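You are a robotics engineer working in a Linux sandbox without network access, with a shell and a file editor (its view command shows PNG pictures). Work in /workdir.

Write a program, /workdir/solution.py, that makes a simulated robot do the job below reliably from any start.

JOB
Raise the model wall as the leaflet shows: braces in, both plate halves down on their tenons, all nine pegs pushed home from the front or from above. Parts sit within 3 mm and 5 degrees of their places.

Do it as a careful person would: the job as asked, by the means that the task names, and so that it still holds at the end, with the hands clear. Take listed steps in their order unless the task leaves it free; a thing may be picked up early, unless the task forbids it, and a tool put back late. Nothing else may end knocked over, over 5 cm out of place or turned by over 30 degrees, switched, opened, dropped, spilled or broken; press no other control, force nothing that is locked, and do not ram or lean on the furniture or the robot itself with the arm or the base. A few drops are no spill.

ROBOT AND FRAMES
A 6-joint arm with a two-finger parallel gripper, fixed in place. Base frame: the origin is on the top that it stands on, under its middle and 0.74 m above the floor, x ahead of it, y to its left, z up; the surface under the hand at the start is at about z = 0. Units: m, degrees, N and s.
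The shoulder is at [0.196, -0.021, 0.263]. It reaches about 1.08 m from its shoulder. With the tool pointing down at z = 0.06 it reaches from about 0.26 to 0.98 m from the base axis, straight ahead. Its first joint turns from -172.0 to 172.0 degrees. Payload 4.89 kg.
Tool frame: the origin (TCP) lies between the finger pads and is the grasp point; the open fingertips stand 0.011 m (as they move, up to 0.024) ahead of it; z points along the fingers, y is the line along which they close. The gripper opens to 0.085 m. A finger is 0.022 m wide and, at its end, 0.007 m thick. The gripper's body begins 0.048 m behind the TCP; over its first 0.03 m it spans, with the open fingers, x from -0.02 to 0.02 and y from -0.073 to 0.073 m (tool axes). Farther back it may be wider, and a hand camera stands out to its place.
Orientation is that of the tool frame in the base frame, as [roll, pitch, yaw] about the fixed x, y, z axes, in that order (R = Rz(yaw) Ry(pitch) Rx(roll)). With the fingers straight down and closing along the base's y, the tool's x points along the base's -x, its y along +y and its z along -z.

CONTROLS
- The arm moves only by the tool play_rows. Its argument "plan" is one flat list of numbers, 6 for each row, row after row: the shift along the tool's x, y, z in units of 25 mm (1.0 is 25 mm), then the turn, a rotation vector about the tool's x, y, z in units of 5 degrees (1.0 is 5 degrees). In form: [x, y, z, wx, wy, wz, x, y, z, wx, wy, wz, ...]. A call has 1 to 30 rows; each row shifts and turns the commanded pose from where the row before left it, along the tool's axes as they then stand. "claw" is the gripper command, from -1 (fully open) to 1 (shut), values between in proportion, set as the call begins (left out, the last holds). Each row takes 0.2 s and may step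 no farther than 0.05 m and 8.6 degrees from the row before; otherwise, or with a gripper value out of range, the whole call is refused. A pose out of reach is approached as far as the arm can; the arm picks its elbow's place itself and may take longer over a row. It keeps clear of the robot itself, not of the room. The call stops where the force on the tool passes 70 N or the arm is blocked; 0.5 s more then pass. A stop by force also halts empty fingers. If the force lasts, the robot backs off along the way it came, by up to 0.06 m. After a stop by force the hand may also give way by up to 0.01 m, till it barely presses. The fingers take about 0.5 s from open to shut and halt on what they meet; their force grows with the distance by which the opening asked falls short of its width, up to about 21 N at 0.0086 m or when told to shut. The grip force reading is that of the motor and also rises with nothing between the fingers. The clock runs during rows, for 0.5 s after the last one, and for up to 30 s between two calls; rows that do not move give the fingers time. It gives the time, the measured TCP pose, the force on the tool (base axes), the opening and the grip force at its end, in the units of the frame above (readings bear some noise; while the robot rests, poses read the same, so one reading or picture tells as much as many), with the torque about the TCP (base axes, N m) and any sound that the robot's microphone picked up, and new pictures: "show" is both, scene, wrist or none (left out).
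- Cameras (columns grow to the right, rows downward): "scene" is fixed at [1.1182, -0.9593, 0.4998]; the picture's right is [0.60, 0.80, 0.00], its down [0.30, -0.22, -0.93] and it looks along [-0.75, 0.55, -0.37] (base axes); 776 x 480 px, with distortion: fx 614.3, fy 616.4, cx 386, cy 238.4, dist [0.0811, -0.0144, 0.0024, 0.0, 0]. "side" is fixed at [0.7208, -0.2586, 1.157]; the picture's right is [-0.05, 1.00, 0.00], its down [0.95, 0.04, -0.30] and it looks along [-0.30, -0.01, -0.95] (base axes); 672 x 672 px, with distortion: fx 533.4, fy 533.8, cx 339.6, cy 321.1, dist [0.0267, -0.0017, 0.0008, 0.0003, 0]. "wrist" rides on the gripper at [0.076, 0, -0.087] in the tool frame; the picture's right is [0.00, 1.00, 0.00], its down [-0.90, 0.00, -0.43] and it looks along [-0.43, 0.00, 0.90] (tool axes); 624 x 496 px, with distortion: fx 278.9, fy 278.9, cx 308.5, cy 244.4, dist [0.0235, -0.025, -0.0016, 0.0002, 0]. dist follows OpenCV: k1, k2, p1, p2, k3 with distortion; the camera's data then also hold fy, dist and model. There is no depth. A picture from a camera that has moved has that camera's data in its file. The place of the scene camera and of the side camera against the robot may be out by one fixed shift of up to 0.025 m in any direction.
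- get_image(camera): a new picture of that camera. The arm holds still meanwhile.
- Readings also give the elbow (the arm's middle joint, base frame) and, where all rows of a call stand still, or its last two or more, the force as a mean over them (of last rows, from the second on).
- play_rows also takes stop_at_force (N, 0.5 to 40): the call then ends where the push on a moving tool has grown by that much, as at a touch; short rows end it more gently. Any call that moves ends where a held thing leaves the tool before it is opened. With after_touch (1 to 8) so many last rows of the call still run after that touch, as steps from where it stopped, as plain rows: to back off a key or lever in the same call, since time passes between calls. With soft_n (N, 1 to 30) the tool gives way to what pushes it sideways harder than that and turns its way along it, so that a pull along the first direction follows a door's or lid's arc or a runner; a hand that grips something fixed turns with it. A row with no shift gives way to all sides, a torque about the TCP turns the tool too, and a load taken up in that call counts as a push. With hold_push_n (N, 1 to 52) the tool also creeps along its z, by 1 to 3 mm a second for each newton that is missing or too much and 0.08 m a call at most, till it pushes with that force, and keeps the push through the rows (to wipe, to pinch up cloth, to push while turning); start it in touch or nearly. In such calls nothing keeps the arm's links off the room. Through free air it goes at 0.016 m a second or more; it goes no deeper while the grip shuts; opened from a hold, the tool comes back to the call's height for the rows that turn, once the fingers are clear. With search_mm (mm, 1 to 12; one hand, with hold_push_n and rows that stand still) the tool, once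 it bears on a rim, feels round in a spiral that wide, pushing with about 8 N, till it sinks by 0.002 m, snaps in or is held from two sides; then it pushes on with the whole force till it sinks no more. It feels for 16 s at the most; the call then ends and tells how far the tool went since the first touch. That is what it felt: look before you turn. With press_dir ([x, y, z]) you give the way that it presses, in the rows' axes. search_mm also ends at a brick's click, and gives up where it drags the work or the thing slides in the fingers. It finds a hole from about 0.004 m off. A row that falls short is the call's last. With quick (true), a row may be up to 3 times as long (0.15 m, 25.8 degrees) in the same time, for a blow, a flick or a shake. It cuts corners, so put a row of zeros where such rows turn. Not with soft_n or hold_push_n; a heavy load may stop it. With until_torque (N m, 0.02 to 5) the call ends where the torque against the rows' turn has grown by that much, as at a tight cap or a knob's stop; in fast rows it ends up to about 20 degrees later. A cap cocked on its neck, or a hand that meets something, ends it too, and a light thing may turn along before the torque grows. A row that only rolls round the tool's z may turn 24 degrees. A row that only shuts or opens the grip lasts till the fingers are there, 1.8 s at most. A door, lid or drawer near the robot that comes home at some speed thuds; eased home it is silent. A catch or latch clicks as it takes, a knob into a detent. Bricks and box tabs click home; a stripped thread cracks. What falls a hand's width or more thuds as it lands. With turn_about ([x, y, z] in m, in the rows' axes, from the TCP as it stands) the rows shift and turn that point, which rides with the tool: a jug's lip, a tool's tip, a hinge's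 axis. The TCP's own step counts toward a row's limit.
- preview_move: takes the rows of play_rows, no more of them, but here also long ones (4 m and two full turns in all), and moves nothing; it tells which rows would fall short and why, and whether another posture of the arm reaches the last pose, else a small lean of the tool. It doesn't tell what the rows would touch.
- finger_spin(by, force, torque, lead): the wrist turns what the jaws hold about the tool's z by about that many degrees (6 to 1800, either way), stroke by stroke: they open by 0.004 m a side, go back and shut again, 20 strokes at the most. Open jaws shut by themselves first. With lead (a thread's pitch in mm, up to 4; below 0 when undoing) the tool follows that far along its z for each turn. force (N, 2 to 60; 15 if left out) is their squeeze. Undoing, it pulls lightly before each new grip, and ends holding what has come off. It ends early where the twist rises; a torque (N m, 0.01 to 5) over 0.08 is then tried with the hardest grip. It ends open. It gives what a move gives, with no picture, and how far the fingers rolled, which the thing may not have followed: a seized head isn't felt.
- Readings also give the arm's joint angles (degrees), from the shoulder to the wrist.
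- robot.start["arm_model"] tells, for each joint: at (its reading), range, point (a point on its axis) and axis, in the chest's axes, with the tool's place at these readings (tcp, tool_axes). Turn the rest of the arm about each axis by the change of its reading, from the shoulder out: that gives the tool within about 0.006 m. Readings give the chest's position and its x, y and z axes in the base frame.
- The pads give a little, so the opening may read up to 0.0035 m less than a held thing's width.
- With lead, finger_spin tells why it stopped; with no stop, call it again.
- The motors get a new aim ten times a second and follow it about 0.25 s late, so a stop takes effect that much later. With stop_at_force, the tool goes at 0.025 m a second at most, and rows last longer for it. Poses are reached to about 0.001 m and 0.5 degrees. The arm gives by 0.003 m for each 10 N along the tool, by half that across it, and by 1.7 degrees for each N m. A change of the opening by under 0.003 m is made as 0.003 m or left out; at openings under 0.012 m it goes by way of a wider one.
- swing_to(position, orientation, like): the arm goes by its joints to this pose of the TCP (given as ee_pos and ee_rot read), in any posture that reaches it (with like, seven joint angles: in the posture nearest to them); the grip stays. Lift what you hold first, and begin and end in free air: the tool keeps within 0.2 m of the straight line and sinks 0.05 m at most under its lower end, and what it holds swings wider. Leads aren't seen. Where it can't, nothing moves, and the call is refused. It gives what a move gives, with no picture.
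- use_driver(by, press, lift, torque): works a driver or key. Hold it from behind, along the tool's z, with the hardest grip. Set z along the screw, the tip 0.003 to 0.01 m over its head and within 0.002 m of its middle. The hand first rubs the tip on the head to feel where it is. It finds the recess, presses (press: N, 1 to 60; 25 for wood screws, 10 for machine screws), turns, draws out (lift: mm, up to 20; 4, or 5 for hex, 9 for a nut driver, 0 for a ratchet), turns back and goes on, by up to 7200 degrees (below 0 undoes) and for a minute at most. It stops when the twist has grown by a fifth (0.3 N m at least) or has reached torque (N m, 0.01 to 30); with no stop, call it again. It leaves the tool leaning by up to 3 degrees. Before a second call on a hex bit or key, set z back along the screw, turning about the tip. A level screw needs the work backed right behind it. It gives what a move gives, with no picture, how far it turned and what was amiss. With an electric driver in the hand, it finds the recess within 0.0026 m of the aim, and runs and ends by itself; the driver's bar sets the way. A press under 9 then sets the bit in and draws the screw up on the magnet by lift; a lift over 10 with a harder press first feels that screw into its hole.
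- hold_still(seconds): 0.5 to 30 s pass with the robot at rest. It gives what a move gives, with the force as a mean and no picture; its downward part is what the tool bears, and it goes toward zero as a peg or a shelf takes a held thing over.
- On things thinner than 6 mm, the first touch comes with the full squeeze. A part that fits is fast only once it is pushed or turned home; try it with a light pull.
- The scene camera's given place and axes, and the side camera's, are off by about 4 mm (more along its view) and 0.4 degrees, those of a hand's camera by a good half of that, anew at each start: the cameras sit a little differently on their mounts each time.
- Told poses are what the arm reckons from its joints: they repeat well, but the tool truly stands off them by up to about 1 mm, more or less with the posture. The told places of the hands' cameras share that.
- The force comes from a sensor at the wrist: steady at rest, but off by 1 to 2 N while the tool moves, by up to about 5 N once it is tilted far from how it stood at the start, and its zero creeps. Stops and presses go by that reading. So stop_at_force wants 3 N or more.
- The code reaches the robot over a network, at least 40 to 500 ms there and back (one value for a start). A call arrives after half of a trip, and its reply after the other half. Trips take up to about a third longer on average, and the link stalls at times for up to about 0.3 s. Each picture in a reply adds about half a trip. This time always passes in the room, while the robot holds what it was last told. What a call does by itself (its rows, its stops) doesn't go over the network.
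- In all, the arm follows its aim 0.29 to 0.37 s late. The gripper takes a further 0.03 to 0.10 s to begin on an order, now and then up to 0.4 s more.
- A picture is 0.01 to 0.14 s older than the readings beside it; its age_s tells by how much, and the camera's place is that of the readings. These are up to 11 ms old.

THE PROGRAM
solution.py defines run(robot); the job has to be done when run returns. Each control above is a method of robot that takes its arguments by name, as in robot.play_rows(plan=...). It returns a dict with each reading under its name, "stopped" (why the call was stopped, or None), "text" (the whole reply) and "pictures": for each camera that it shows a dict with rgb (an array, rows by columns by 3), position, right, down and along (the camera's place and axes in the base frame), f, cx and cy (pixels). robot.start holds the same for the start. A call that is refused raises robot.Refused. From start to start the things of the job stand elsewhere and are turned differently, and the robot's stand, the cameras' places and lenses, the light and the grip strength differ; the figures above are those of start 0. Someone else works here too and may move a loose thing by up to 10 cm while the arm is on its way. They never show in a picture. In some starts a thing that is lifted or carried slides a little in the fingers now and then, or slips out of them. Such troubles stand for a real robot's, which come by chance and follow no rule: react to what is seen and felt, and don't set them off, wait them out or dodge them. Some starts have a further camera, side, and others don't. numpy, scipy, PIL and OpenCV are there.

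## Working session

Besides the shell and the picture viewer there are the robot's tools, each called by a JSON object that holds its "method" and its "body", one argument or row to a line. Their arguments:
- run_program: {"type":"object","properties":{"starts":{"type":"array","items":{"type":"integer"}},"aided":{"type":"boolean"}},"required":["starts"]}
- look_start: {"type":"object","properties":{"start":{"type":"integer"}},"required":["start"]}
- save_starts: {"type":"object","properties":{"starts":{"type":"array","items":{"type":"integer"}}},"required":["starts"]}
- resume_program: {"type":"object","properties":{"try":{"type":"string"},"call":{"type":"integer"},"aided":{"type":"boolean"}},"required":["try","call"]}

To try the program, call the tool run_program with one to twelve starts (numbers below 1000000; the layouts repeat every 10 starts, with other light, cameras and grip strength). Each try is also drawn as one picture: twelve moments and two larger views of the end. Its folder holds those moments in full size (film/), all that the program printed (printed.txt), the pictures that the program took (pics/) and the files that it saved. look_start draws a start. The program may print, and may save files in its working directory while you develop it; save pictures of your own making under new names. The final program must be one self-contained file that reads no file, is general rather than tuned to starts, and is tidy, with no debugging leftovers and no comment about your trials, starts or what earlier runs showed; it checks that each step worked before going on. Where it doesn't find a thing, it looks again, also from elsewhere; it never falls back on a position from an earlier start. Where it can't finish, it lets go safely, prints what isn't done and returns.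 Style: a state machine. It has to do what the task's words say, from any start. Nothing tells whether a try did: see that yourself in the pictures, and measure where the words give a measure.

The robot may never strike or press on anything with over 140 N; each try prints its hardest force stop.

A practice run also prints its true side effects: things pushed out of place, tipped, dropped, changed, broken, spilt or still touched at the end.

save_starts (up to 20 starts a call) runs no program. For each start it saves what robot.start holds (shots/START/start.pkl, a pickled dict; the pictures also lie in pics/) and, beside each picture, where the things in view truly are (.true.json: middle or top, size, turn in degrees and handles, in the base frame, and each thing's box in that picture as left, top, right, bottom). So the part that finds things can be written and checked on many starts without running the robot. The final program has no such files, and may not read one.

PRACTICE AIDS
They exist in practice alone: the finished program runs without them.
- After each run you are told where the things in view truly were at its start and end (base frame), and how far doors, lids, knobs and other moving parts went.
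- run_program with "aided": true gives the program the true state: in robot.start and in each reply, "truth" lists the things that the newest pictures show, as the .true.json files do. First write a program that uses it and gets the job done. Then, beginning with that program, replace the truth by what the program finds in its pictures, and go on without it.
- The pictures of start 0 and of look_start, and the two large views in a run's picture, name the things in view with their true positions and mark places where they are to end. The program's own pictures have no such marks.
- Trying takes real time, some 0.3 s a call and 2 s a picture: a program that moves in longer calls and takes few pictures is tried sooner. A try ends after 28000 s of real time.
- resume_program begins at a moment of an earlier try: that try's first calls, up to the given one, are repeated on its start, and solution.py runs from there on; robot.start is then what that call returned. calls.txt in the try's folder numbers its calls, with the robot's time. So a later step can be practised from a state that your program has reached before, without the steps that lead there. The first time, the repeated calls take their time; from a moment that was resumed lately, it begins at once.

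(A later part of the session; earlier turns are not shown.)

```bash
cd /workdir && for s in 65 66 67; do echo == $s; grep -n "doesn't show" -B12 -A10 runs/032_start$s/trace.txt | cut -c1-170 | head -26; done
```

```text
== 65
388-    fit peg held v[104] [-0.2  0.   0.2  0.   0.1  0. ] s0.96 n137 
389-    fit wall v[103, 104] [ 0.3 -0.5  0.3  0.   0.  -0. ] s0.72 n1810 
390-    fit upper v[103, 104] [-0.   0.2 -0.1  0.3  0.2 -0.1] s0.73 n690 [ 0.   0.4  0.4  0.3  0.2 -0.1]
391-insert [peg 1] call 455 t 988
392-    feed 52.8 | 14.4:2,-1,1 17.7:1,0,0 49.2:2,1,9 49.5:3,1,15
393-    fit peg held v[105] [-0.3 -0.  -0.2  0.   1.   0. ] s0.88 n44 
394-    lacking -2.5
395-release [peg 1] call 481 t 1023
396-check [peg 1] call 484 t 1029
397-    fit wall v[106] [-0.  -0.4  0.2 -0.2  0.1  0.1] s0.67 n865 
398-    fit upper v[106] [ 1.2 -0.4 -0.6  0.5  0.1 -0.4] s0.76 n284 [ 1.2  0.8 -0.2  0.5  0.1 -0.4]
399-    fit peg v[106] [-0.2 -0.4 -4.3  1.7  0.  -0.3] s0.91 n104 [ 1.1 -0.7 -4.4  1.7  0.  -0.3]
400: Setback in check: peg 1 doesn't show where it belongs
401- ##   [peg 1] call 484, 0 s and 0 mm into the state, tool [-35   1 314]
402-    lacking -4.3
403-recover [peg 1] call 484 t 1029
404-inspect [peg 1] call 485 t 1031
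405-    fit wall v[107] [-0.  -0.2 -0.   0.1  0.1  0.1] s0.85 n1765 
406-    fit upper v[107] [ 0.8  0.6 -0.1  0.7 -0.1 -0.5] s0.97 n357 [ 0.8  2.1 -0.3  0.7 -0.1 -0.5]
407-    fit peg v[107] [-0.4  0.1  0.1 -0.1 -1.2 -0.1] s0.95 n112 [-0.5  2.6 -0.3 -0.1 -1.2 -0.1]
408-    fit peg v[107] [-0.3  0.1 -7.9 -0.1 -1.1 -0.2] s0.96 n112 [-0.5  2.5 -0.3 -0.1 -1.1 -0.2]
409-    fit peg v[107] [-0.2  0.   0.8 -0.5 -2.2 -0.4] s0.37 n127 [-1.7  3.  16.3 -0.5 -2.2 -0.4]
410-    fit peg v[107] [-0.4 -0.  -2.9  0.2 -2.  -0. ] s0.36 n132 [-1.9  2.2 20.7  0.2 -2.   0. ]
== 66
510-    fit lower v[128, 129] [-0.2  0.2  0.1  0.9  0.1 -0.4] s0.78 n805 [-0.2 -0.5 -0.1  0.9  0.1 -0.4]
511-insert [peg 5] call 589 t 1106
512-    feed 53.2 | 17.1:2,0,0 25.0:0,0,1 30.2:1,0,0 35.3:0,-1,0 42.5:0,-2,1 45.2:0,0,1 46.9:1,-2,1 49.6:-1,-3,3 52.5:0,-4,5 53.5:0,-5,5
513-    fit peg held v[130] [-3.5  0.3 -3.6  0.1 -0.6 -0. ] s0.46 n38 
514-    fit peg held v[130] [6.9 0.  5.5 0.  0.7 0. ] s0.28 n37 
515-    fit peg held v[130] [ 5.7 -0.1  6.3  0.5  4.2 -0. ] s0.45 n51 
516-    lacking -6.1
517-release [peg 5] call 622 t 1145
518-check [peg 5] call 625 t 1151
519-    fit wall v[131] [ 0.1  0.3  0.2  0.3  0.  -0.2] s0.60 n1490 
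520-    fit lower v[131] [-0.6  0.7  0.3  0.8 -0.  -0.1] s0.81 n294 [-0.6  0.6  0.4  0.8  0.  -0.1]
521-    fit peg v[131] [-0.1 11.2 -0.2  1.   0.2 -0.5] s0.55 n92 [-1.1 11.7 -0.3  1.   0.2 -0.5]
522: Setback in check: peg 5 doesn't show where it belongs
523- ##   [peg 5] call 625, 0 s and 0 mm into the state, tool [-91 -95 188]
524-    lacking -11.2
525-recover [peg 5] call 625 t 1151
526-inspect [peg 5] call 626 t 1152
527-    fit wall v[132] [ 0.9  0.1 -0.   0.2  0.2  0.1] s0.79 n1702 
528-    fit lower v[132] [-0.9  0.6 -0.4  0.3 -0.3 -0.1] s0.83 n415 [-0.9  0.4  0.2  0.3 -0.3 -0.1]
529-    fit peg v[132] [-0.  -1.4 -0.  -0.4 -0.  -0.5] s0.92 n112 [-1.3 -0.9  0.2 -0.4  0.  -0.5]
530-    fit peg v[132] [-0.   6.6  0.  -0.5 -0.  -0.4] s0.91 n112 [-1.2 -0.9  0.3 -0.5  0.  -0.4]
531-    fit peg v[132] [ 0.2  2.   0.1 -0.8 -0.4 -0.2] s0.40 n118 [ -0.9 -13.5   0.8  -0.8  -0.4  -0.2]
532-    fit peg v[132] [ 0.  -9.3 -0.   0.8  0.1 -0.1] s0.39 n156 [ -0.9 -32.9  -1.    0.8   0.1  -0.1]
== 67
489-    fit wall v[127] [ 0.3 -0.5  0.2  0.1  0.1  0.1] s0.77 n1759 
490-    fit lower v[127] [ 0.4  0.7 -0.3  0.  -0.1  0. ] s0.83 n277 [ 0.4  0.7  0.   0.  -0.1  0. ]
491-    fit peg v[127] [-0.2 -4.3 -0.1  0.6 -0.1  0.3] s0.84 n128 [ 0.4 -4.4 -0.7  0.6 -0.1  0.3]
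492-    lacking 5.1
493-choose [peg 5] call 625 t 1157
494-press [peg 5] call 625 t 1157
495-    feed 35.1 | 5.3:1,1,1 7.6:0,0,0 17.4:0,-1,1 22.7:1,-8,2 23.7:2,-12,2 24.2:1,-17,5
496-    lacking 5.1
497-check [peg 5] call 641 t 1179
498-    fit wall v[129] [ 0.5  0.2  0.  -0.1  0.1 -0. ] s0.77 n1421 
499-    fit lower v[129] [-0.2  0.2  0.1  0.3 -0.  -0.1] s0.88 n185 [-0.2  0.   0.1  0.3  0.  -0.1]
500-    fit peg v[129] [-0.1  0.2 -0.3  2.  -0.2 -0.6] s0.48 n111 [-0.8  0.3 -1.7  2.  -0.2 -0.6]
501: Setback in check: peg 5 doesn't show where it belongs
502- ##   [peg 5] call 641, 0 s and 0 mm into the state, tool [-78 -99 198]
503-    lacking -0.2
504-recover [peg 5] call 641 t 1179
505-inspect [peg 5] call 642 t 1180
506-    fit wall v[130] [ 1.1  0.2 -0.2 -0.   0.3  0. ] s0.75 n1702 
507-    fit lower v[130] [-0.7  0.6  0.1  0.3 -0.4 -0. ] s0.83 n414 [-0.7  0.5  0.7  0.3 -0.4  0. ]
508-    fit peg v[130] [ 0.1 -1.   0.2 -0.7  0.2 -0.5] s0.94 n112 [-1.  -0.5  1.1 -0.7  0.2 -0.5]
509-    fit peg v[130] [ 0.1  6.9  0.2 -0.8  0.2 -0.4] s0.94 n112 [-1.  -0.5  1.2 -0.8  0.2 -0.4]
510-    fit peg v[130] [ 0.7 -1.  -0.   0.6 -0.1  1.4] s0.50 n125 [  1.4 -16.5  -0.3   0.6  -0.1   1.4]
511-    fit peg v[130] [0.4 6.9 0.  0.6 0.  1.5] s0.52 n124 [  1.4 -16.6  -0.3   0.6   0.    1.5]
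```

```bash
cd /workdir && grep -nE "DROP|Setback|job|unmatched|find|^(shove|restock|set_down)" runs/032_start60/trace.txt | cut -c1-190 | sed -n 1,140p | tail -110
```

```text
412: Setback in carry: dropped on purpose
422:    find peg v[104] ['[460 -53   9 -15  84 -21] s0.83'] others [80.5 61.3 53.  46.7] 2s
423:    find peg v[105, 106] ['[460 -54   8  12  85   6] s0.91'] others [48.9 44.9 44.1 41.3] 2s
425:    job peg 4 [464  73  51   0   0 -86] cost 1.9  1s
433:    DROP peg at [460   3 161 -10  10 -99]
434: Setback in carry: dropped on purpose
445:    find peg v[109] ['[ 602 -127    6    7   85   83] s0.78', '[254  25  27 164  27 -41] s0.76'] others [44.7 43.3 36.7 30.9] 3s
446:    find peg v[110, 111] ['[ 603 -128    6  -15   84   61] s0.82'] others [83.9 49.1  0.   0. ] 2s
448:    job peg 4 [388  27  51   0   0 -86] cost 2.1  1s
476:    job peg 5 [424  70  50   0   0 -86] cost 2.1  0s
504:    job peg 6 [385  67  51   0   0 -86] cost 2.3  0s
513: Setback in carry: the part slipped out of the fingers
526:    find peg v[126] ['[-93  33  18  -6  88 -26] s0.55'] others [48.4 40.3 39.1  0. ] 2s
527:    find peg v[127, 128] [] others [51.  49.4 45.3 43.9] 1s
538:    find peg v[129, 130] [] others [0. 0. 0. 0.] 2s
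549:    find peg v[131, 132, 133, 134] ['[-330  283    9   -1   84   99] s0.71', '[-447  284    8    2   85   92] s0.62', '[-390  277   10   -5   84   84] s0.61'] others [67.5 62.1 60.1 55.3
559:    truth unmatched headed peg [ 502. -530. -736.] -17.0 nearest 843
561:    job peg 6 [390 -13  52   0   0 -86] cost 1.4  0s
565: Setback in grasp: the fingers didn't close on the part
580:    find peg v[138] [] others [0. 0. 0. 0.] 2s
591:    find peg v[139, 140] [] others [0. 0. 0. 0.] 2s
602:    find peg v[141, 142, 143, 144] ['[-329  281    6   -9   85   91] s0.77', '[-447  286   10    1   85   91] s0.59', '[-390  279   11   -1   81   89] s0.61'] others [65.4 61.4 52.2 52.1
612:    truth unmatched headed peg [ 502. -530. -736.] -17.0 nearest 843
614:    job peg 6 [430 -10  51   0   0 -86] cost 1.5  0s
618: Setback in grasp: the fingers didn't close on the part
633:    find peg v[148] [] others [0. 0. 0. 0.] 2s
644:    find peg v[149, 150] [] others [0. 0. 0. 0.] 2s
655:    find peg v[151, 152, 153, 154] ['[-330  283    6  -14   86   85] s0.78', '[-362  239   11    9   85 -177] s0.76', '[-448  285    9    2   85   92] s0.63'] others [63.8 63.8 60.7 52.1
665:    truth unmatched headed peg [ 502. -530. -736.] -17.0 nearest 843
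667:    job peg 6 [430 -10  52   0   0 -86] cost 1.8  0s
671: Setback in grasp: the fingers didn't close on the part
686:    find peg v[158] ['[234  29  36 143  73 -45] s0.70', '[236  33  18  -5  86 161] s0.59'] others [19.8  0.   0.   0. ] 1s
687:    find peg v[159, 160] [] others [0. 0. 0. 0.] 1s
688:    find peg v[161, 162] [] others [0. 0. 0. 0.] 1s
699:    find peg v[163, 164] [] others [0. 0. 0. 0.] 2s
710:    find peg v[165, 166, 167, 168] ['[-355  240    9    3   86  177] s0.79', '[-329  281    7   -6   84   94] s0.76', '[-446  285    9    0   86   90] s0.60'] others [72.3 66.8 60.8 59.4
720:    truth unmatched headed peg [ 502. -530. -736.] -17.0 nearest 843
722:    job peg 7 [430 -10  51   0   0 -86] cost 2.2  0s
726: Setback in grasp: the fingers didn't close on the part
741:    find peg v[172] [] others [0. 0. 0. 0.] 1s
752:    find peg v[173, 174] [] others [0. 0. 0. 0.] 1s
763:    find peg v[175, 176, 177, 178] ['[-330  282    6   -8   85   91] s0.78', '[-249  270    6   -3   87 -165] s0.69', '[-413  249    5   -3   84   -6] s0.68'] others [66.  64.1 64.  61.3
773:    find peg v[179] [] others [0. 0. 0. 0.] 1s
784:    find peg v[180] [] others [0. 0. 0. 0.] 1s
794:    find peg v[181] [] others [0. 0. 0. 0.] 1s
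804:    find peg v[182] ['[122  30  17  29  87  25] s0.59', '[ 94  31  46  96  48 -91] s0.49', '[60 31 17  7 86  5] s0.53'] others [54.8 53.3 51.6 51. ] 1s
805:    find peg v[183, 184] ['[ 172   31   19   -4   88 -166] s0.72'] others [43.3 42.5 40.1 38.5] 1s
806:    truth unmatched headed peg [ 502. -530. -736.] -17.0 nearest 843
808:    job peg 7 [ 235 -148    7   -1   85 -104] cost 5.7 berth [ 390  -12   72    0    0 -176] 2s
816:restock [peg 7] call 745 t 1516
821:    job peg 7 [390 -13  51   0   0 -86] cost 2.3  0s
847: Setback in check: peg 7 doesn't show where it belongs
897:    truth unmatched headed peg [ 502. -530. -736.] -17.0 nearest 843
898:    truth unmatched headed peg [ 80. -18. 198.] 89.0 nearest 10
918:    job peg 8 [460 -54   7   1  85  -5] cost 7.7 berth [ 390  -12   73    0    0 -176] 2s
926:restock [peg 8] call 850 t 1699
931:    job peg 8 [390 -13  50   0   0 -86] cost 1.3  0s
959:    job peg 9 [ 603 -128    6    1   85   76] cost 5.6 berth [ 424   70   73    0    0 -131] 1s
967:restock [peg 9] call 921 t 1820
972:    job peg 9 [426  69  52   0   1 -87] cost 2.2  0s
1000:shove [peg 6] call 983 t 1922
1001: Setback in shove: no part for peg 6 can be taken
1015:    find peg v[226] ['[  82   28   22   -4   85 -179] s0.68', '[32 27 19 -2 84  3] s0.65', '[150  29  20   9  85   8] s0.46'] others [62.4 59.1 58.9 56.2] 2s
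1016:    find peg v[227, 228] [] others [55.2 47.2 41.3  0. ] 2s
1017:    find peg v[229, 230] [] others [57.9 52.3 50.5 45.6] 1s
1018:    find peg v[231, 232] [] others [58.5 55.6 50.1  0. ] 1s
1029:    find peg v[233, 234] [] others [0. 0. 0. 0.] 1s
1040:    find peg v[235, 236, 237, 238] ['[-329  280    7  -11   84   89] s0.83', '[-356  239   10   10   86 -175] s0.75', '[-413  248    6    1   85  -12] s0.71'] others [67.5 66.6 66.5 64.
1051:    find peg v[239] ['[-118  275    6   -4   84  -10] s0.73', '[-112  254    6    0   86    5] s0.67'] others [64.3 62.3 51.8 40.6] 1s
1062:    find peg v[240] ['[118  30  17   3  86   1] s0.59', '[67 30 17 26 88 23] s0.61', '[ 93  33  31 -32  62 -66] s0.56'] others [60.  56.  55.8 55.3] 2s
1063:    find peg v[241, 242] [] others [64.5 62.4 59.3 52.4] 1s
1064:    find peg v[243, 244] [] others [61.5 53.3 45.  42.2] 1s
1065:    find peg v[245, 246] [] others [65.9 57.8 52.7 50.3] 1s
1075:    find peg v[247] [] others [0. 0. 0. 0.] 1s
1085:    truth unmatched headed peg [ 502. -530. -736.] -17.0 nearest 948
1087:    job peg 6 [468  33  50   0   0 -86] cost 1.5  0s
1091: Setback in grasp: the fingers didn't close on the part
1106:    find peg v[251] [] others [0. 0. 0. 0.] 1s
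1117:    find peg v[252, 253] [] others [0. 0. 0. 0.] 1s
1128:    find peg v[254, 255, 256, 257] ['[-330  283    6  -10   85   89] s0.77', '[-391  278   11   -3   80   85] s0.67', '[-447  286    9   -2   85   88] s0.62'] others [67.5 60.  59.1 57.
1139:    find peg v[258] [] others [0. 0. 0. 0.] 1s
1149:    truth unmatched headed peg [ 502. -530. -736.] -17.0 nearest 934
1151:    job peg 6 [430 -10  50   0   0 -86] cost 1.6  0s
1155: Setback in grasp: the fingers didn't close on the part
1170:    find peg v[262] [] others [0. 0. 0. 0.] 1s
1181:    find peg v[263, 264] [] others [0. 0. 0. 0.] 1s
1192:    find peg v[265, 266, 267, 268] ['[-331  284    9   -1   82   99] s0.67', '[-448  285    9    3   86   93] s0.60', '[-329  239    4  -10   86  -46] s0.61'] others [63.4 59.7 59.1 55.
1202:    truth unmatched headed peg [ 502. -530. -736.] -17.0 nearest 936
1204:    job peg 6 [430 -10  52   0   0 -86] cost 1.9  0s
1208: Setback in grasp: the fingers didn't close on the part
1223:    find peg v[272] ['[234  30  37 143  75 -46] s0.61', '[225  38  20  -1  85 160] s0.60', '[248  30  41 132  47 -71] s0.57'] others [37.6 34.7  0.   0. ] 2s
1224:    find peg v[273, 274] [] others [0. 0. 0. 0.] 1s
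1225:    find peg v[275, 276] [] others [0. 0. 0. 0.] 1s
1226:    find peg v[277, 278] [] others [0. 0. 0. 0.] 1s
1237:    find peg v[279, 280] [] others [0. 0. 0. 0.] 1s
1248:    find peg v[281, 282, 283, 284] ['[-330  283    8   -4   83   96] s0.70', '[-441  268    9   -8   87  -77] s0.66', '[-248  271    7 -164   89   18] s0.67'] others [67.  62.5 62.2 61.
1258:    find peg v[285] [] others [0. 0. 0. 0.] 1s
1269:    find peg v[286] [] others [0. 0. 0. 0.] 1s
1279:    find peg v[287] [] others [0. 0. 0. 0.] 1s
1289:    find peg v[288] [] others [0. 0. 0. 0.] 1s
1299:    find peg v[289] [] others [0. 0. 0. 0.] 1s
1310:    find peg v[290] ['[238  47  17  -8  84 177] s0.59', '[ -40   33   20    7   85 -165] s0.57', '[-94  36  22  -1  82 -20] s0.54'] others [54.1 50.6 50.2 49.6] 1s
1311:    find peg v[291, 292] [] others [0. 0. 0. 0.] 1s
1312:    find peg v[293, 294] [] others [58.  49.4 48.4 44.1] 1s
1313:    find peg v[295, 296] [] others [51.5 46.9 43.9 37.8] 1s
1323:    find peg v[297] [] others [0. 0. 0. 0.] 1s
1333:    find peg v[298] [] others [0. 0. 0. 0.] 1s
1343:    find peg v[299] [] others [32.4  0.   0.   0. ] 1s
1344:    truth unmatched headed peg [ 502. -530. -736.] -17.0 nearest 948
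1346:shove [peg 6] call 1145 t 2336
```

```bash
cd /workdir && sed -n 504,516p runs/032_start60/trace.txt | cut -c1-330; sed -n 527,566p runs/032_start60/trace.txt | cut -c1-150; grep -h -A1 "slipped out" runs/*/trace.txt | grep "##" | cut -c1-120
```

```text
    job peg 6 [385  67  51   0   0 -86] cost 2.3  0s
approach [peg 6] call 590 t 1139
    fit block v[124] [ 0.1 -0.   0.1 -0.1  0.   0. ] s0.96 n317 
grasp [peg 6] call 593 t 1149
    width 12.8
lift [peg 6] call 595 t 1155
    fit peg held v[125] [-0.7 -0.1  0.2 -0.1  1.   0. ] s0.84 n136 
carry [peg 6] call 597 t 1159
   ! 599 t: 1165.2 | ee_pos: [0.4617, -0.2224, 0.2378] | ee_rot: [-159.1, -60.3, 159.1] | ft_force: [-1.1, -4.5, 1.9] | moment: [0.26, -0.25, -0.55] | grip_width: 0.0 | gripper_force: 33.9 | joint angles: [-30.8, 33.9, 0.0, 83.7, 59.6, 119.4, -5.6] | elbow: [0.2671, -0.115, 0.616] | joints allow a turn about the tool's z of: [18
 Setback in carry: the part slipped out of the fingers
 ##   [peg 6] call 599, 6 s and 446 mm into the state, tool [  38 -192  238]
recover [peg 6] call 599 t 1165
search [peg 6] call 600 t 1166
    find peg v[127, 128] [] others [51.  49.4 45.3 43.9] 1s
    fit block v[129] [-0.2  0.8  0.1 -0.3 -0.1 -0. ] s0.99 n263 
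    fit peg v[129, 130] [-1.8 -1.8  0.9  0.4  0.1  0.1] s0.24 n227 
    fit peg v[129, 130] [-2.5  0.3  0.7  0.2 -0.2 -0.1] s0.21 n264 
    fit peg v[129, 130] [-0.4  1.9  1.1 -0.2  0.  -0. ] s0.23 n262 
    fit peg v[129, 130] [-1.7 -1.6  1.4  0.4 -0.3 -0. ] s0.30 n227 
    fit peg v[129, 130] [-1.6  0.5 -0.1 -0.1 -0.2  0.1] s0.20 n224 
    fit peg v[129, 130] [ 0.7  2.   1.1 -0.2  0.1  0. ] s0.25 n224 
    fit peg v[129, 130] [ 0.2 -2.   0.8  0.3  0.   0.1] s0.21 n260 
    fit peg v[129, 130] [ 2.4  0.1  1.1  0.  -0.  -0. ] s0.16 n264 
    fit peg v[129, 130] [ 1.1  1.8  1.3 -0.3  0.1 -0. ] s0.24 n228 
    find peg v[129, 130] [] others [0. 0. 0. 0.] 2s
    fit block v[131] [ 0.3 -0.5  1.6 -0.1  0.2  0.2] s1.00 n240 
    fit peg v[131, 132, 133, 134] [-1.9 -0.5  0.5  0.  -0.  -0. ] s0.10 n257 
    fit peg v[131, 132, 133, 134] [-0.6  0.6  0.6  0.  -0.  -0. ] s0.10 n263 
    fit peg v[131, 132, 133, 134] [-0.2  0.7  0.2  0.1  0.1  0. ] s0.14 n263 
    fit peg v[131, 132, 133, 134] [-0.4  1.1  0.3 -0.2  0.   0.1] s0.15 n227 
    fit peg v[131, 132, 133, 134] [-0.2  0.9  0.8  0.   0.  -0.1] s0.12 n231 
    fit peg v[131, 132, 133, 134] [-0.3  0.4  0.3  0.2  0.   0. ] s0.17 n230 
    fit peg v[131, 132, 133, 134] [-0.9  1.1  0.3 -0.2 -0.2  0. ] s0.12 n227 
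    fit peg v[131, 132, 133, 134] [ 0.1  1.3  0.4 -0.2  0.1 -0. ] s0.16 n227 
    fit peg v[131, 132, 133, 134] [ 1.  -0.5 -1.1  0.   0.3 -0. ] s0.18 n190 
    find peg v[131, 132, 133, 134] ['[-330  283    9   -1   84   99] s0.71', '[-447  284    8    2   85   92] s0.62', '[-390  277   10   -5   84   84]
    fit peg v[135] [0. 0. 0. 0. 0. 0.] s0.00 n0 
    fit peg v[135] [0. 0. 0. 0. 0. 0.] s0.00 n0 
    fit peg v[135] [0. 0. 0. 0. 0. 0.] s0.00 n0 
    fit peg v[135] [0. 0. 0. 0. 0. 0.] s0.00 n0 
    fit peg v[135] [0. 0. 0. 0. 0. 0.] s0.00 n0 
    fit peg v[135] [0. 0. 0. 0. 0. 0.] s0.00 n0 
    fit peg v[135] [-0.4 -0.1  0.   0.   0.  -0. ] s0.65 n14 
    fit peg v[135] [0. 0. 0. 0. 0. 0.] s0.00 n0 
    fit peg v[135] [0. 0. 0. 0. 0. 0.] s0.00 n0 
    truth unmatched headed peg [ 502. -530. -736.] -17.0 nearest 843
choose [peg 6] call 620 t 1214
    job peg 6 [390 -13  52   0   0 -86] cost 1.4  0s
approach [peg 6] call 620 t 1214
    fit block v[136] [-0.4 -0.1 -2.1  0.4  0.  -0.1] s0.78 n387 
grasp [peg 6] call 623 t 1221
 Setback in grasp: the fingers didn't close on the part
 ##   [peg 6] call 625, 6 s and 62 mm into the state, tool [393 -15  78]
##   [brace 3] call 192, 6 s and 122 mm into the state, tool [ 100 -109  162]
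##   [peg 7] call 588, 7 s and 238 mm into the state, tool [ 207 -148  184]
##   [peg 7] call 657, 2 s and 38 mm into the state, tool [399  43 118]
##   [the lower plate half] call 235, 3 s and 79 mm into the state, tool [-319    1  177]
##   [the middle post] call 59, 3 s and 60 mm into the state, tool [  77 -233   89]
 ##   [peg 8] call 8748, 1 s and 9 mm into the state, tool [362 -25  42]
 ##   [the upper plate half] call 378, 3 s and 60 mm into the state, tool [-438 -249  101]
 ##   [brace 2] call 1059, 2 s and 38 mm into the state, tool [ -92 -186   70]
 ##   [brace 2] call 1490, 6 s and 52 mm into the state, tool [-109 -213  134]
 ##   [brace 3] call 1589, 7 s and 125 mm into the state, tool [  72 -132  167]
 ##   [brace 1] call 174, 7 s and 411 mm into the state, tool [-108  -81  189]
 ##   [brace 1] call 262, 3 s and 65 mm into the state, tool [  10 -110  134]
 ##   [brace 2] call 399, 3 s and 60 mm into the state, tool [ 39 -80  87]
 ##   [brace 4] call 678, 6 s and 48 mm into the state, tool [-110 -199  134]
 ##   [the left post] call 95, 4 s and 143 mm into the state, tool [-204 -129  189]
 ##   [peg 6] call 599, 6 s and 446 mm into the state, tool [  38 -192  238]
 ##   [the left post] call 30, 2 s and 26 mm into the state, tool [-147  -92  111]
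 ##   [the left post] call 27, 3 s and 57 mm into the state, tool [-169 -195   89]
 ##   [the middle post] call 70, 2 s and 0 mm into the state, tool [-155 -104   90]
 ##   [brace 1] call 121, 3 s and 149 mm into the state, tool [ 150 -179   75]
 ##   [peg 9] call 966, 1 s and 0 mm into the state, tool [ 257 -120   33]
 ##   [brace 1] call 115, 3 s and 56 mm into the state, tool [ 260 -224   81]
```

```bash
cd /workdir && awk '/^search/{s=1} /^choose/{s=0} s&&/fit peg v/' runs/032_start6*/trace.txt runs/031_start5*/trace.txt | awk '{s=$(NF-1); n=$NF; sub("s","",s); sub("n","",n); if (s>=0.4) print s, n}' | sort -k2 -n | awk '{printf "%s/%s ", $1,$2}' | fold -w 200 | head -20; echo; grep -hE "DROP peg|truth unmatched headed" runs/032_start6*/trace.txt runs/031_start5*/trace.txt | uniq | head -5; for d in runs/031_start5* runs/032_start6*; do awk '/DROP peg/{print FILENAME, $0; w=1} w&&/find peg v\[[0-9]+, [0-9]+\] \[.\[/{print "     ",$0; w=0}' $d/trace.txt; done | cut -c1-130
```

```text
1.00/5 0.66/7 0.87/7 0.72/8 0.65/9 0.76/9 0.68/10 0.72/12 0.72/12 0.63/13 0.65/14 0.60/15 0.71/16 0.48/17 0.93/17 0.65/18 0.67/20 0.74/20 0.42/21 0.44/21 0.56/21 0.62/21 0.59/22 0.62/28 0.46/33 0.44/3
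8 0.60/43 0.45/57 0.48/60 0.40/79 0.40/80 0.46/80 0.48/80 0.49/80 0.51/80 0.54/80 0.60/80 0.65/80 0.75/80 0.55/83 0.65/83 0.68/83 0.55/85 0.59/87 0.44/89 0.61/90 0.48/93 0.64/96 0.46/97 0.47/97 0.57/9
7 0.50/99 0.43/100 0.68/100 0.41/101 0.42/101 0.44/101 0.45/101 0.46/101 0.47/101 0.49/101 0.49/102 0.40/103 0.41/104 0.52/104 0.40/105 0.40/105 0.43/105 0.41/106 0.42/106 0.42/107 0.41/112 0.52/112 0
.40/115 0.48/115 0.49/115 0.58/115 0.47/116 0.50/119 0.40/121 0.42/121 0.43/121 0.46/121 0.48/121 0.42/132 0.44/132 0.47/132 0.40/136 0.41/141 0.41/148 0.45/151 0.46/155 0.64/160 0.80/163 0.41/164 0.7
0/170 0.60/177 0.72/178 0.79/178 0.40/179 0.43/179 0.46/180 0.69/185 0.67/189 0.71/192 0.80/192 0.73/196 0.76/201 0.58/205 0.83/205 0.69/207 0.63/208 0.42/209 0.70/209 0.75/212 0.81/213 0.71/217 0.74/
218 0.86/218 0.81/220 0.76/221 0.85/222 0.60/223 0.73/223 0.74/223 0.76/223 0.79/223 0.80/227 0.85/230 0.92/230 0.69/233 0.72/233 0.75/233 0.75/233 0.70/235 0.82/237 0.44/238 0.49/238 0.53/238 0.73/23
8 0.77/238 0.92/238 0.55/240 0.56/240 0.64/240 0.72/240 0.93/240 0.63/246 0.78/247 0.50/252 0.59/253 0.67/254 0.55/255 0.59/256 0.80/256 0.80/256 0.82/256 0.76/257 0.80/257 0.84/257 0.48/259 0.51/259 
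0.59/259 0.90/261 0.71/270 0.41/275 0.63/275 0.73/275 0.45/280 0.65/280 0.56/294 0.70/297 0.76/298 0.77/310 0.85/310 0.62/313 0.56/320 0.73/320 0.68/341 0.40/360 0.62/360 0.62/360 0.68/360 0.78/360 0.
76/361 
    DROP peg at [ 224 -108  229    0    0   24]
    DROP peg at [ 413  -40  232  -12   11 -129]
    DROP peg at [460   3 161 -10  10 -99]
    truth unmatched headed peg [ 502. -530. -736.] -17.0 nearest 843
    truth unmatched headed peg [ 80. -18. 198.] 89.0 nearest 10
runs/031_start51/trace.txt     DROP peg at [ 271 -126  194    0    0   12]
          find peg v[105, 106] ['[286 -85   6   0  84  80] s0.78'] others [45.9 39.2 39.  35.5] 4s
runs/031_start52/trace.txt     DROP peg at [419  71 147  -1   0 164]
          find peg v[1367, 1368] ['[397 108  59 -13  81 140] s0.87'] others [50.3 46.2 46.2 43.4] 3s
runs/031_start52/trace.txt     DROP peg at [377  89 109   0   0 119]
          find peg v[1395, 1396] ['[ 405  113   54   -9   84 -165] s0.69'] others [59. 59. 59. 59.] 3s
runs/031_start52/trace.txt     DROP peg at [387 128 110   0   0 120]
          find peg v[1423, 1424] ['[ 406  114   56    8   84 -162] s0.65'] others [44.1 44.1 44.1 44.1] 4s
runs/031_start52/trace.txt     DROP peg at [ 386  127  106    0    0 -150]
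          find peg v[1435, 1436] ['[ 407  114   56    9   84 -162] s0.67'] others [48.2 45.4 45.4 45.4] 5s
runs/031_start52/trace.txt     DROP peg at [ 369   26  167    0   32 -109]
          find peg v[1442, 1443] ['[ 364  -18    6   -3   84 -137] s0.71'] others [51.5 51.5 51.5 51.5] 3s
runs/031_start53/trace.txt     DROP peg at [225 -81 228   0   0  24]
          find peg v[114, 115] ['[  96 -113    6   -8   85  -38] s0.90'] others [41.2 38.2 38.2 38.2] 8s
runs/031_start53/trace.txt     DROP peg at [260 -80 227   0   0  46]
          find peg v[119, 120] ['[ 255 -209    4   43   86 -127] s0.68'] others [49.8 49.8 49.8 49.8] 3s
runs/031_start54/trace.txt     DROP peg at [ 242 -120  163   43  -54   45]
          find peg v[229, 230] ['[ 111 -174    6   11   85 -179] s0.89'] others [46.2 44.6 42.3 39.4] 3s
runs/031_start54/trace.txt     DROP peg at [355 -46 140   1  33 -82]
          find peg v[247, 248] ['[398 -81   7  -2  85 -67] s0.85'] others [48.2 42.4 37.2 37.2] 3s
runs/031_start55/trace.txt     DROP peg at [ 355  -41  158    0    0 -103]
          find peg v[164, 165] ['[308  14   8  -1  82 -74] s0.75'] others [40.5 40.5 40.5 40.5] 7s
runs/031_start55/trace.txt     DROP peg at [ 380   29   90    0    0 -124]
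          find peg v[214, 215] ['[308  14   8   3  83 -70] s0.76'] others [37.5 37.5 37.5 37.5] 5s
runs/031_start55/trace.txt     DROP peg at [ 342  -13  125   -1    0 -122]
          find peg v[250, 251] ['[343 -59   6  -2  85 -91] s0.81'] others [48.6 42.3 40.2 33.5] 4s
runs/031_start55/trace.txt     DROP peg at [298 -32 141   0  17 -67]
          find peg v[335, 336] ['[319 -66   8   9  85 -56] s0.90'] others [89.7 48.2 47.4 47.3] 3s
runs/031_start58/trace.txt     DROP peg at [ 368  -48  160   -4    1 -139]
          find peg v[230, 231] ['[370 -91   6  -9  84 -75] s0.93'] others [53.4 44.1 32.5 32.5] 3s
runs/031_start59/trace.txt     DROP peg at [ 300 -110  176    0    1  -65]
          find peg v[103, 104] ['[ 260 -129    4   -3   85 -158] s0.81'] others [68.1 54.1 54.1 53.5] 8s
runs/031_start59/trace.txt     DROP peg at [ 367  -51  155    0    0 -109]
          find peg v[116, 117] ['[328  14   8  -1  82 -59] s0.73'] others [50.6 49.2 44.7 42.7] 7s
runs/031_start59/trace.txt     DROP peg at [ 229 -141   71   83    6  -60]
          find peg v[127, 128] ['[ 227 -121    5    3   85 -150] s0.81'] others [63.  62.4 62.4 62.4] 8s
runs/031_start59/trace.txt     DROP peg at [ 422    8  123  -14   -3 -171]
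          find peg v[163, 164] ['[490 -87   5  11  84 -86] s0.75'] others [52.5 39.6 33.9  0. ] 2s
runs/031_start59/trace.txt     DROP peg at [ 246 -198  110   92   28   -4]
          find peg v[186, 187] ['[ 173 -103    6   16   84 -158] s0.76'] others [53.1 53.1 53.1 53.1] 3s
runs/032_start60/trace.txt     DROP peg at [ 224 -108  229    0    0   24]
          find peg v[88, 89] ['[ 234 -148    6    7   84  -96] s0.89'] others [58.3 53.3 49.1  0. ] 2s
runs/032_start60/trace.txt     DROP peg at [ 413  -40  232  -12   11 -129]
          find peg v[105, 106] ['[460 -54   8  12  85   6] s0.91'] others [48.9 44.9 44.1 41.3] 2s
runs/032_start60/trace.txt     DROP peg at [460   3 161 -10  10 -99]
          find peg v[110, 111] ['[ 603 -128    6  -15   84   61] s0.82'] others [83.9 49.1  0.   0. ] 2s
runs/032_start61/trace.txt     DROP peg at [ 469   14   75    0    0 -115]
runs/032_start62/trace.txt     DROP peg at [ 399  -73  129    0    0 -122]
          find peg v[93, 94] ['[ 493 -129    5   21   84 -165] s0.90'] others [54.3 51.5 50.2 42.7] 2s
runs/032_start62/trace.txt     DROP peg at [ 260 -103  136    0   20  -77]
          find peg v[110, 111] ['[ 250 -147    7   30   85  -49] s0.78'] others [49.3 47.4 45.7 38.8] 2s
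runs/032_start62/trace.txt     DROP peg at [ 270 -100  138   46    6   -4]
          find peg v[149, 150] ['[296 -44   6 -15  84  61] s0.85'] others [41.  40.9 37.3  0. ] 2s
runs/032_start65/trace.txt     DROP peg at [339 -55 165   0   0 117]
          find peg v[99, 100] ['[345 -95   5  19  85 -68] s0.80'] others [38.1 37.4 16.7  0. ] 2s
runs/032_start65/trace.txt     DROP peg at [ 396   85  113   -5   -1 -139]
          find peg v[133, 134] ['[442  98   7  12  86 -52] s0.79'] others [51.1 48.5 37.7 30.8] 2s
runs/032_start65/trace.txt     DROP peg at [475  17 269  54 -13  11]
          find peg v[141, 142] ['[ 393 -133    5    5   85  -71] s0.78'] others [35.8  0.   0.   0. ] 2s
runs/032_start66/trace.txt     DROP peg at [323 -93 176   0   0  37]
          find peg v[95, 96] ['[296 -53   5  10  84  90] s0.75'] others [55.2 47.7 46.3 40.1] 2s
runs/032_start66/trace.txt     DROP peg at [288 -86 183  12   6 -85]
          find peg v[100, 101] ['[180 -70   5  -8  84  -1] s0.87'] others [49.3 48.7 47.5  0. ] 2s
runs/032_start66/trace.txt     DROP peg at [ 290 -101  200   21   42  -72]
          find peg v[154, 155] ['[ 249 -113    5   18   85 -157] s0.77'] others [50.8 46.4 33.  32.5] 1s
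runs/032_start67/trace.txt     DROP peg at [386  23 106   0   0 140]
runs/032_start67/trace.txt     DROP peg at [ 440   51  220    0    0 -175]
          find peg v[120, 121] ['[ 398   38   57   -1   84 -170] s0.91'] others [56.8 53.5 50.5 41.2] 2s
runs/032_start67/trace.txt     DROP peg at [ 372   -5  154   -3   23 -105]
          find peg v[143, 144] ['[386 -34   7  20  86 -40] s0.85'] others [56.7 53.2 38.  35.7] 2s
runs/032_start68/trace.txt     DROP peg at [ 226 -134  197    0    0  -30]
          find peg v[88, 89] ['[217 -95   6  -8  84  96] s0.88'] others [55.9 49.5 47.5 35.2] 2s
runs/032_start68/trace.txt     DROP peg at [383 -38  79   0   0 -54]
runs/032_start69/trace.txt     DROP peg at [446  24 105   0   0 -95]
runs/032_start69/trace.txt     DROP peg at [ 355  -50  250  -10   13 -120]
          find peg v[109, 110] ['[428 -69   7  -7  85 -39] s0.88'] others [39.  37.1  0.   0. ] 2s
runs/032_start69/trace.txt     DROP peg at [416  14 121  -4   9 -87]
          find peg v[118, 119] ['[540  12   6  -3  84 157] s0.65'] others [43.4 27.6  0.   0. ] 3s
```

```bash
cd /workdir && grep -nE "DROP|Setback|job|unmatched|find peg v\[[0-9]+, [0-9]+\] \[.|^(shove|restock|set_down)|width" runs/032_start65/trace.txt | cut -c1-150 | awk -F: '$1>480' | grep -v "width 1[23]" | head -70; ls runs/032_start65/state*
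```

```text
503:    job peg 5 [404 116  50   0   0 -79] cost 0.8  1s
511:    DROP peg at [ 396   85  113   -5   -1 -139]
512: Setback in carry: dropped on purpose
524:    find peg v[133, 134] ['[442  98   7  12  86 -52] s0.79'] others [51.1 48.5 37.7 30.8] 2s
526:    job peg 5 [334  62  50   0   0 -79] cost 1.1  1s
534:    DROP peg at [475  17 269  54 -13  11]
535: Setback in carry: dropped on purpose
547:    truth unmatched headed peg [ 390. -120.    5.] 59.0 nearest 59
549:    job peg 5 [380  30  50   0   0 -79] cost 0.7  1s
553: Setback in grasp: the fingers didn't close on the part
555:    width 0.0
567:    find peg v[141, 142] ['[ 393 -133    5    5   85  -71] s0.78'] others [35.8  0.   0.   0. ] 2s
569:    job peg 5 [365 109  51   0   0 -79] cost 1.3  1s
599:    job peg 6 [325 102  50   0   0 -79] cost 1.3  0s
625:    job peg 7 [345 -95   6   0  85 -88] cost 5.7 berth [ 340   23   72    0    0 -169] 2s
633:restock [peg 7] call 763 t 1623
638:    job peg 7 [341  22  51   0   0 -79] cost 0.8  0s
666:    job peg 8 [442  98   6   0  85 -63] cost 9.4 berth [ 341   23   72    0    0 -124] 1s
671: Setback in grasp: the fingers didn't close on the part
673:    width 0.0
687:    find peg v[168, 169] ['[437 101   6   1  86 -68] s0.75'] others [50.8 48.3 45.6  0. ] 2s
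689:    job peg 8 [ 393 -133    6    0   85  -76] cost 5.7 berth [ 341   23   73    0    0 -169] 2s
697:restock [peg 8] call 845 t 1778
702:    job peg 9 [342  22  51   0   0 -79] cost 0.9  0s
730:shove [peg 8] call 902 t 1875
743:    find peg v[182, 183] ['[430 149   6   4  85 -75] s0.71'] others [48.5 39.1  0.   0. ] 2s
745:shove [peg 8] call 915 t 1939
758:    find peg v[186, 187] ['[435 109   6  25  84 -59] s0.76'] others [54.7 51.6 48.8 42.1] 2s
760:shove [peg 8] call 927 t 1997
761: Setback in shove: no part for peg 8 can be taken
776:    find peg v[189, 190] ['[435 109   6   4  85 -80] s0.77'] others [62.9 62.1 49.6 39.5] 2s
778:shove [peg 8] call 934 t 2039
779: Setback in shove: no part for peg 8 can be taken
794:    find peg v[192, 193] ['[435 109   6  18  85 -66] s0.78'] others [55.3 50.5 34.2 32.2] 2s
796:shove [peg 8] call 941 t 2081
797: Setback in shove: no part for peg 8 can be taken
812:    find peg v[195, 196] ['[435 109   6   8  86 -77] s0.74'] others [72.5 68.3 55.6 38.4] 2s
814:shove [peg 8] call 948 t 2123
815: Setback in shove: no part for peg 8 can be taken
830:    find peg v[198, 199] ['[435 109   6  20  85 -63] s0.76'] others [69.1 61.7 51.5 33.7] 2s
832:shove [peg 8] call 955 t 2164
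833: Setback in shove: no part for peg 8 can be taken
848:    find peg v[201, 202] ['[435 109   6  20  86 -64] s0.77'] others [57.8 57.6 39.1 36.6] 2s
850:shove [peg 8] call 962 t 2206
851: Setback in shove: no part for peg 8 can be taken
866:    find peg v[204, 205] ['[434 109   7  -3  86 -87] s0.77'] others [70.5 57.5 43.5 37.6] 2s
868:shove [peg 8] call 969 t 2249
869: Setback in shove: no part for peg 8 can be taken
884:    find peg v[207, 208] ['[435 109   5   8  85 -76] s0.75'] others [69.6 59.  42.4 37.5] 2s
runs/032_start65/state0023.pkl
runs/032_start65/state0053.pkl
runs/032_start65/state0087.pkl
runs/032_start65/state0117.pkl
runs/032_start65/state0126.pkl
runs/032_start65/state0132.pkl
runs/032_start65/state0164.pkl
runs/032_start65/state0192.pkl
runs/032_start65/state0230.pkl
runs/032_start65/state0257.pkl
runs/032_start65/state0281.pkl
runs/032_start65/state0317.pkl
runs/032_start65/state0333.pkl
runs/032_start65/state0339.pkl
runs/032_start65/state0377.pkl
runs/032_start65/state0383.pkl
runs/032_start65/state0418.pkl
runs/032_start65/state0425.pkl
runs/032_start65/state0438.pkl
runs/032_start65/state0444.pkl
runs/032_start65/state0489.pkl
runs/032_start65/state0491.pkl
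runs/032_start65/state0499.pkl
runs/032_start65/state0537.pkl
runs/032_start65/state0582.pkl
runs/032_start65/state0624.pkl
runs/032_start65/state0637.pkl
runs/032_start65/state0643.pkl
runs/032_start65/state0655.pkl
runs/032_start65/state0657.pkl
runs/032_start65/state0665.pkl
runs/032_start65/state0671.pkl
runs/032_start65/state0710.pkl
runs/032_start65/state0752.pkl
runs/032_start65/state0778.pkl
runs/032_start65/state0816.pkl
runs/032_start65/state0828.pkl
runs/032_start65/state0834.pkl
runs/032_start65/state0860.pkl
runs/032_start65/state0902.pkl
runs/032_start65/state0909.pkl
runs/032_start65/state0915.pkl
runs/032_start65/state0921.pkl
runs/032_start65/state0927.pkl
runs/032_start65/state0928.pkl
runs/032_start65/state0934.pkl
runs/032_start65/state0935.pkl
runs/032_start65/state0941.pkl
runs/032_start65/state0942.pkl
runs/032_start65/state0948.pkl
runs/032_start65/state0949.pkl
runs/032_start65/state0955.pkl
runs/032_start65/state0956.pkl
runs/032_start65/state0962.pkl
runs/032_start65/state0963.pkl
runs/032_start65/state0969.pkl
runs/032_start65/state0970.pkl
runs/032_start65/state0976.pkl
runs/032_start65/state0992.pkl
runs/032_start65/state1006.pkl
runs/032_start65/state1020.pkl
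runs/032_start65/state1036.pkl
runs/032_start65/state1038.pkl
```

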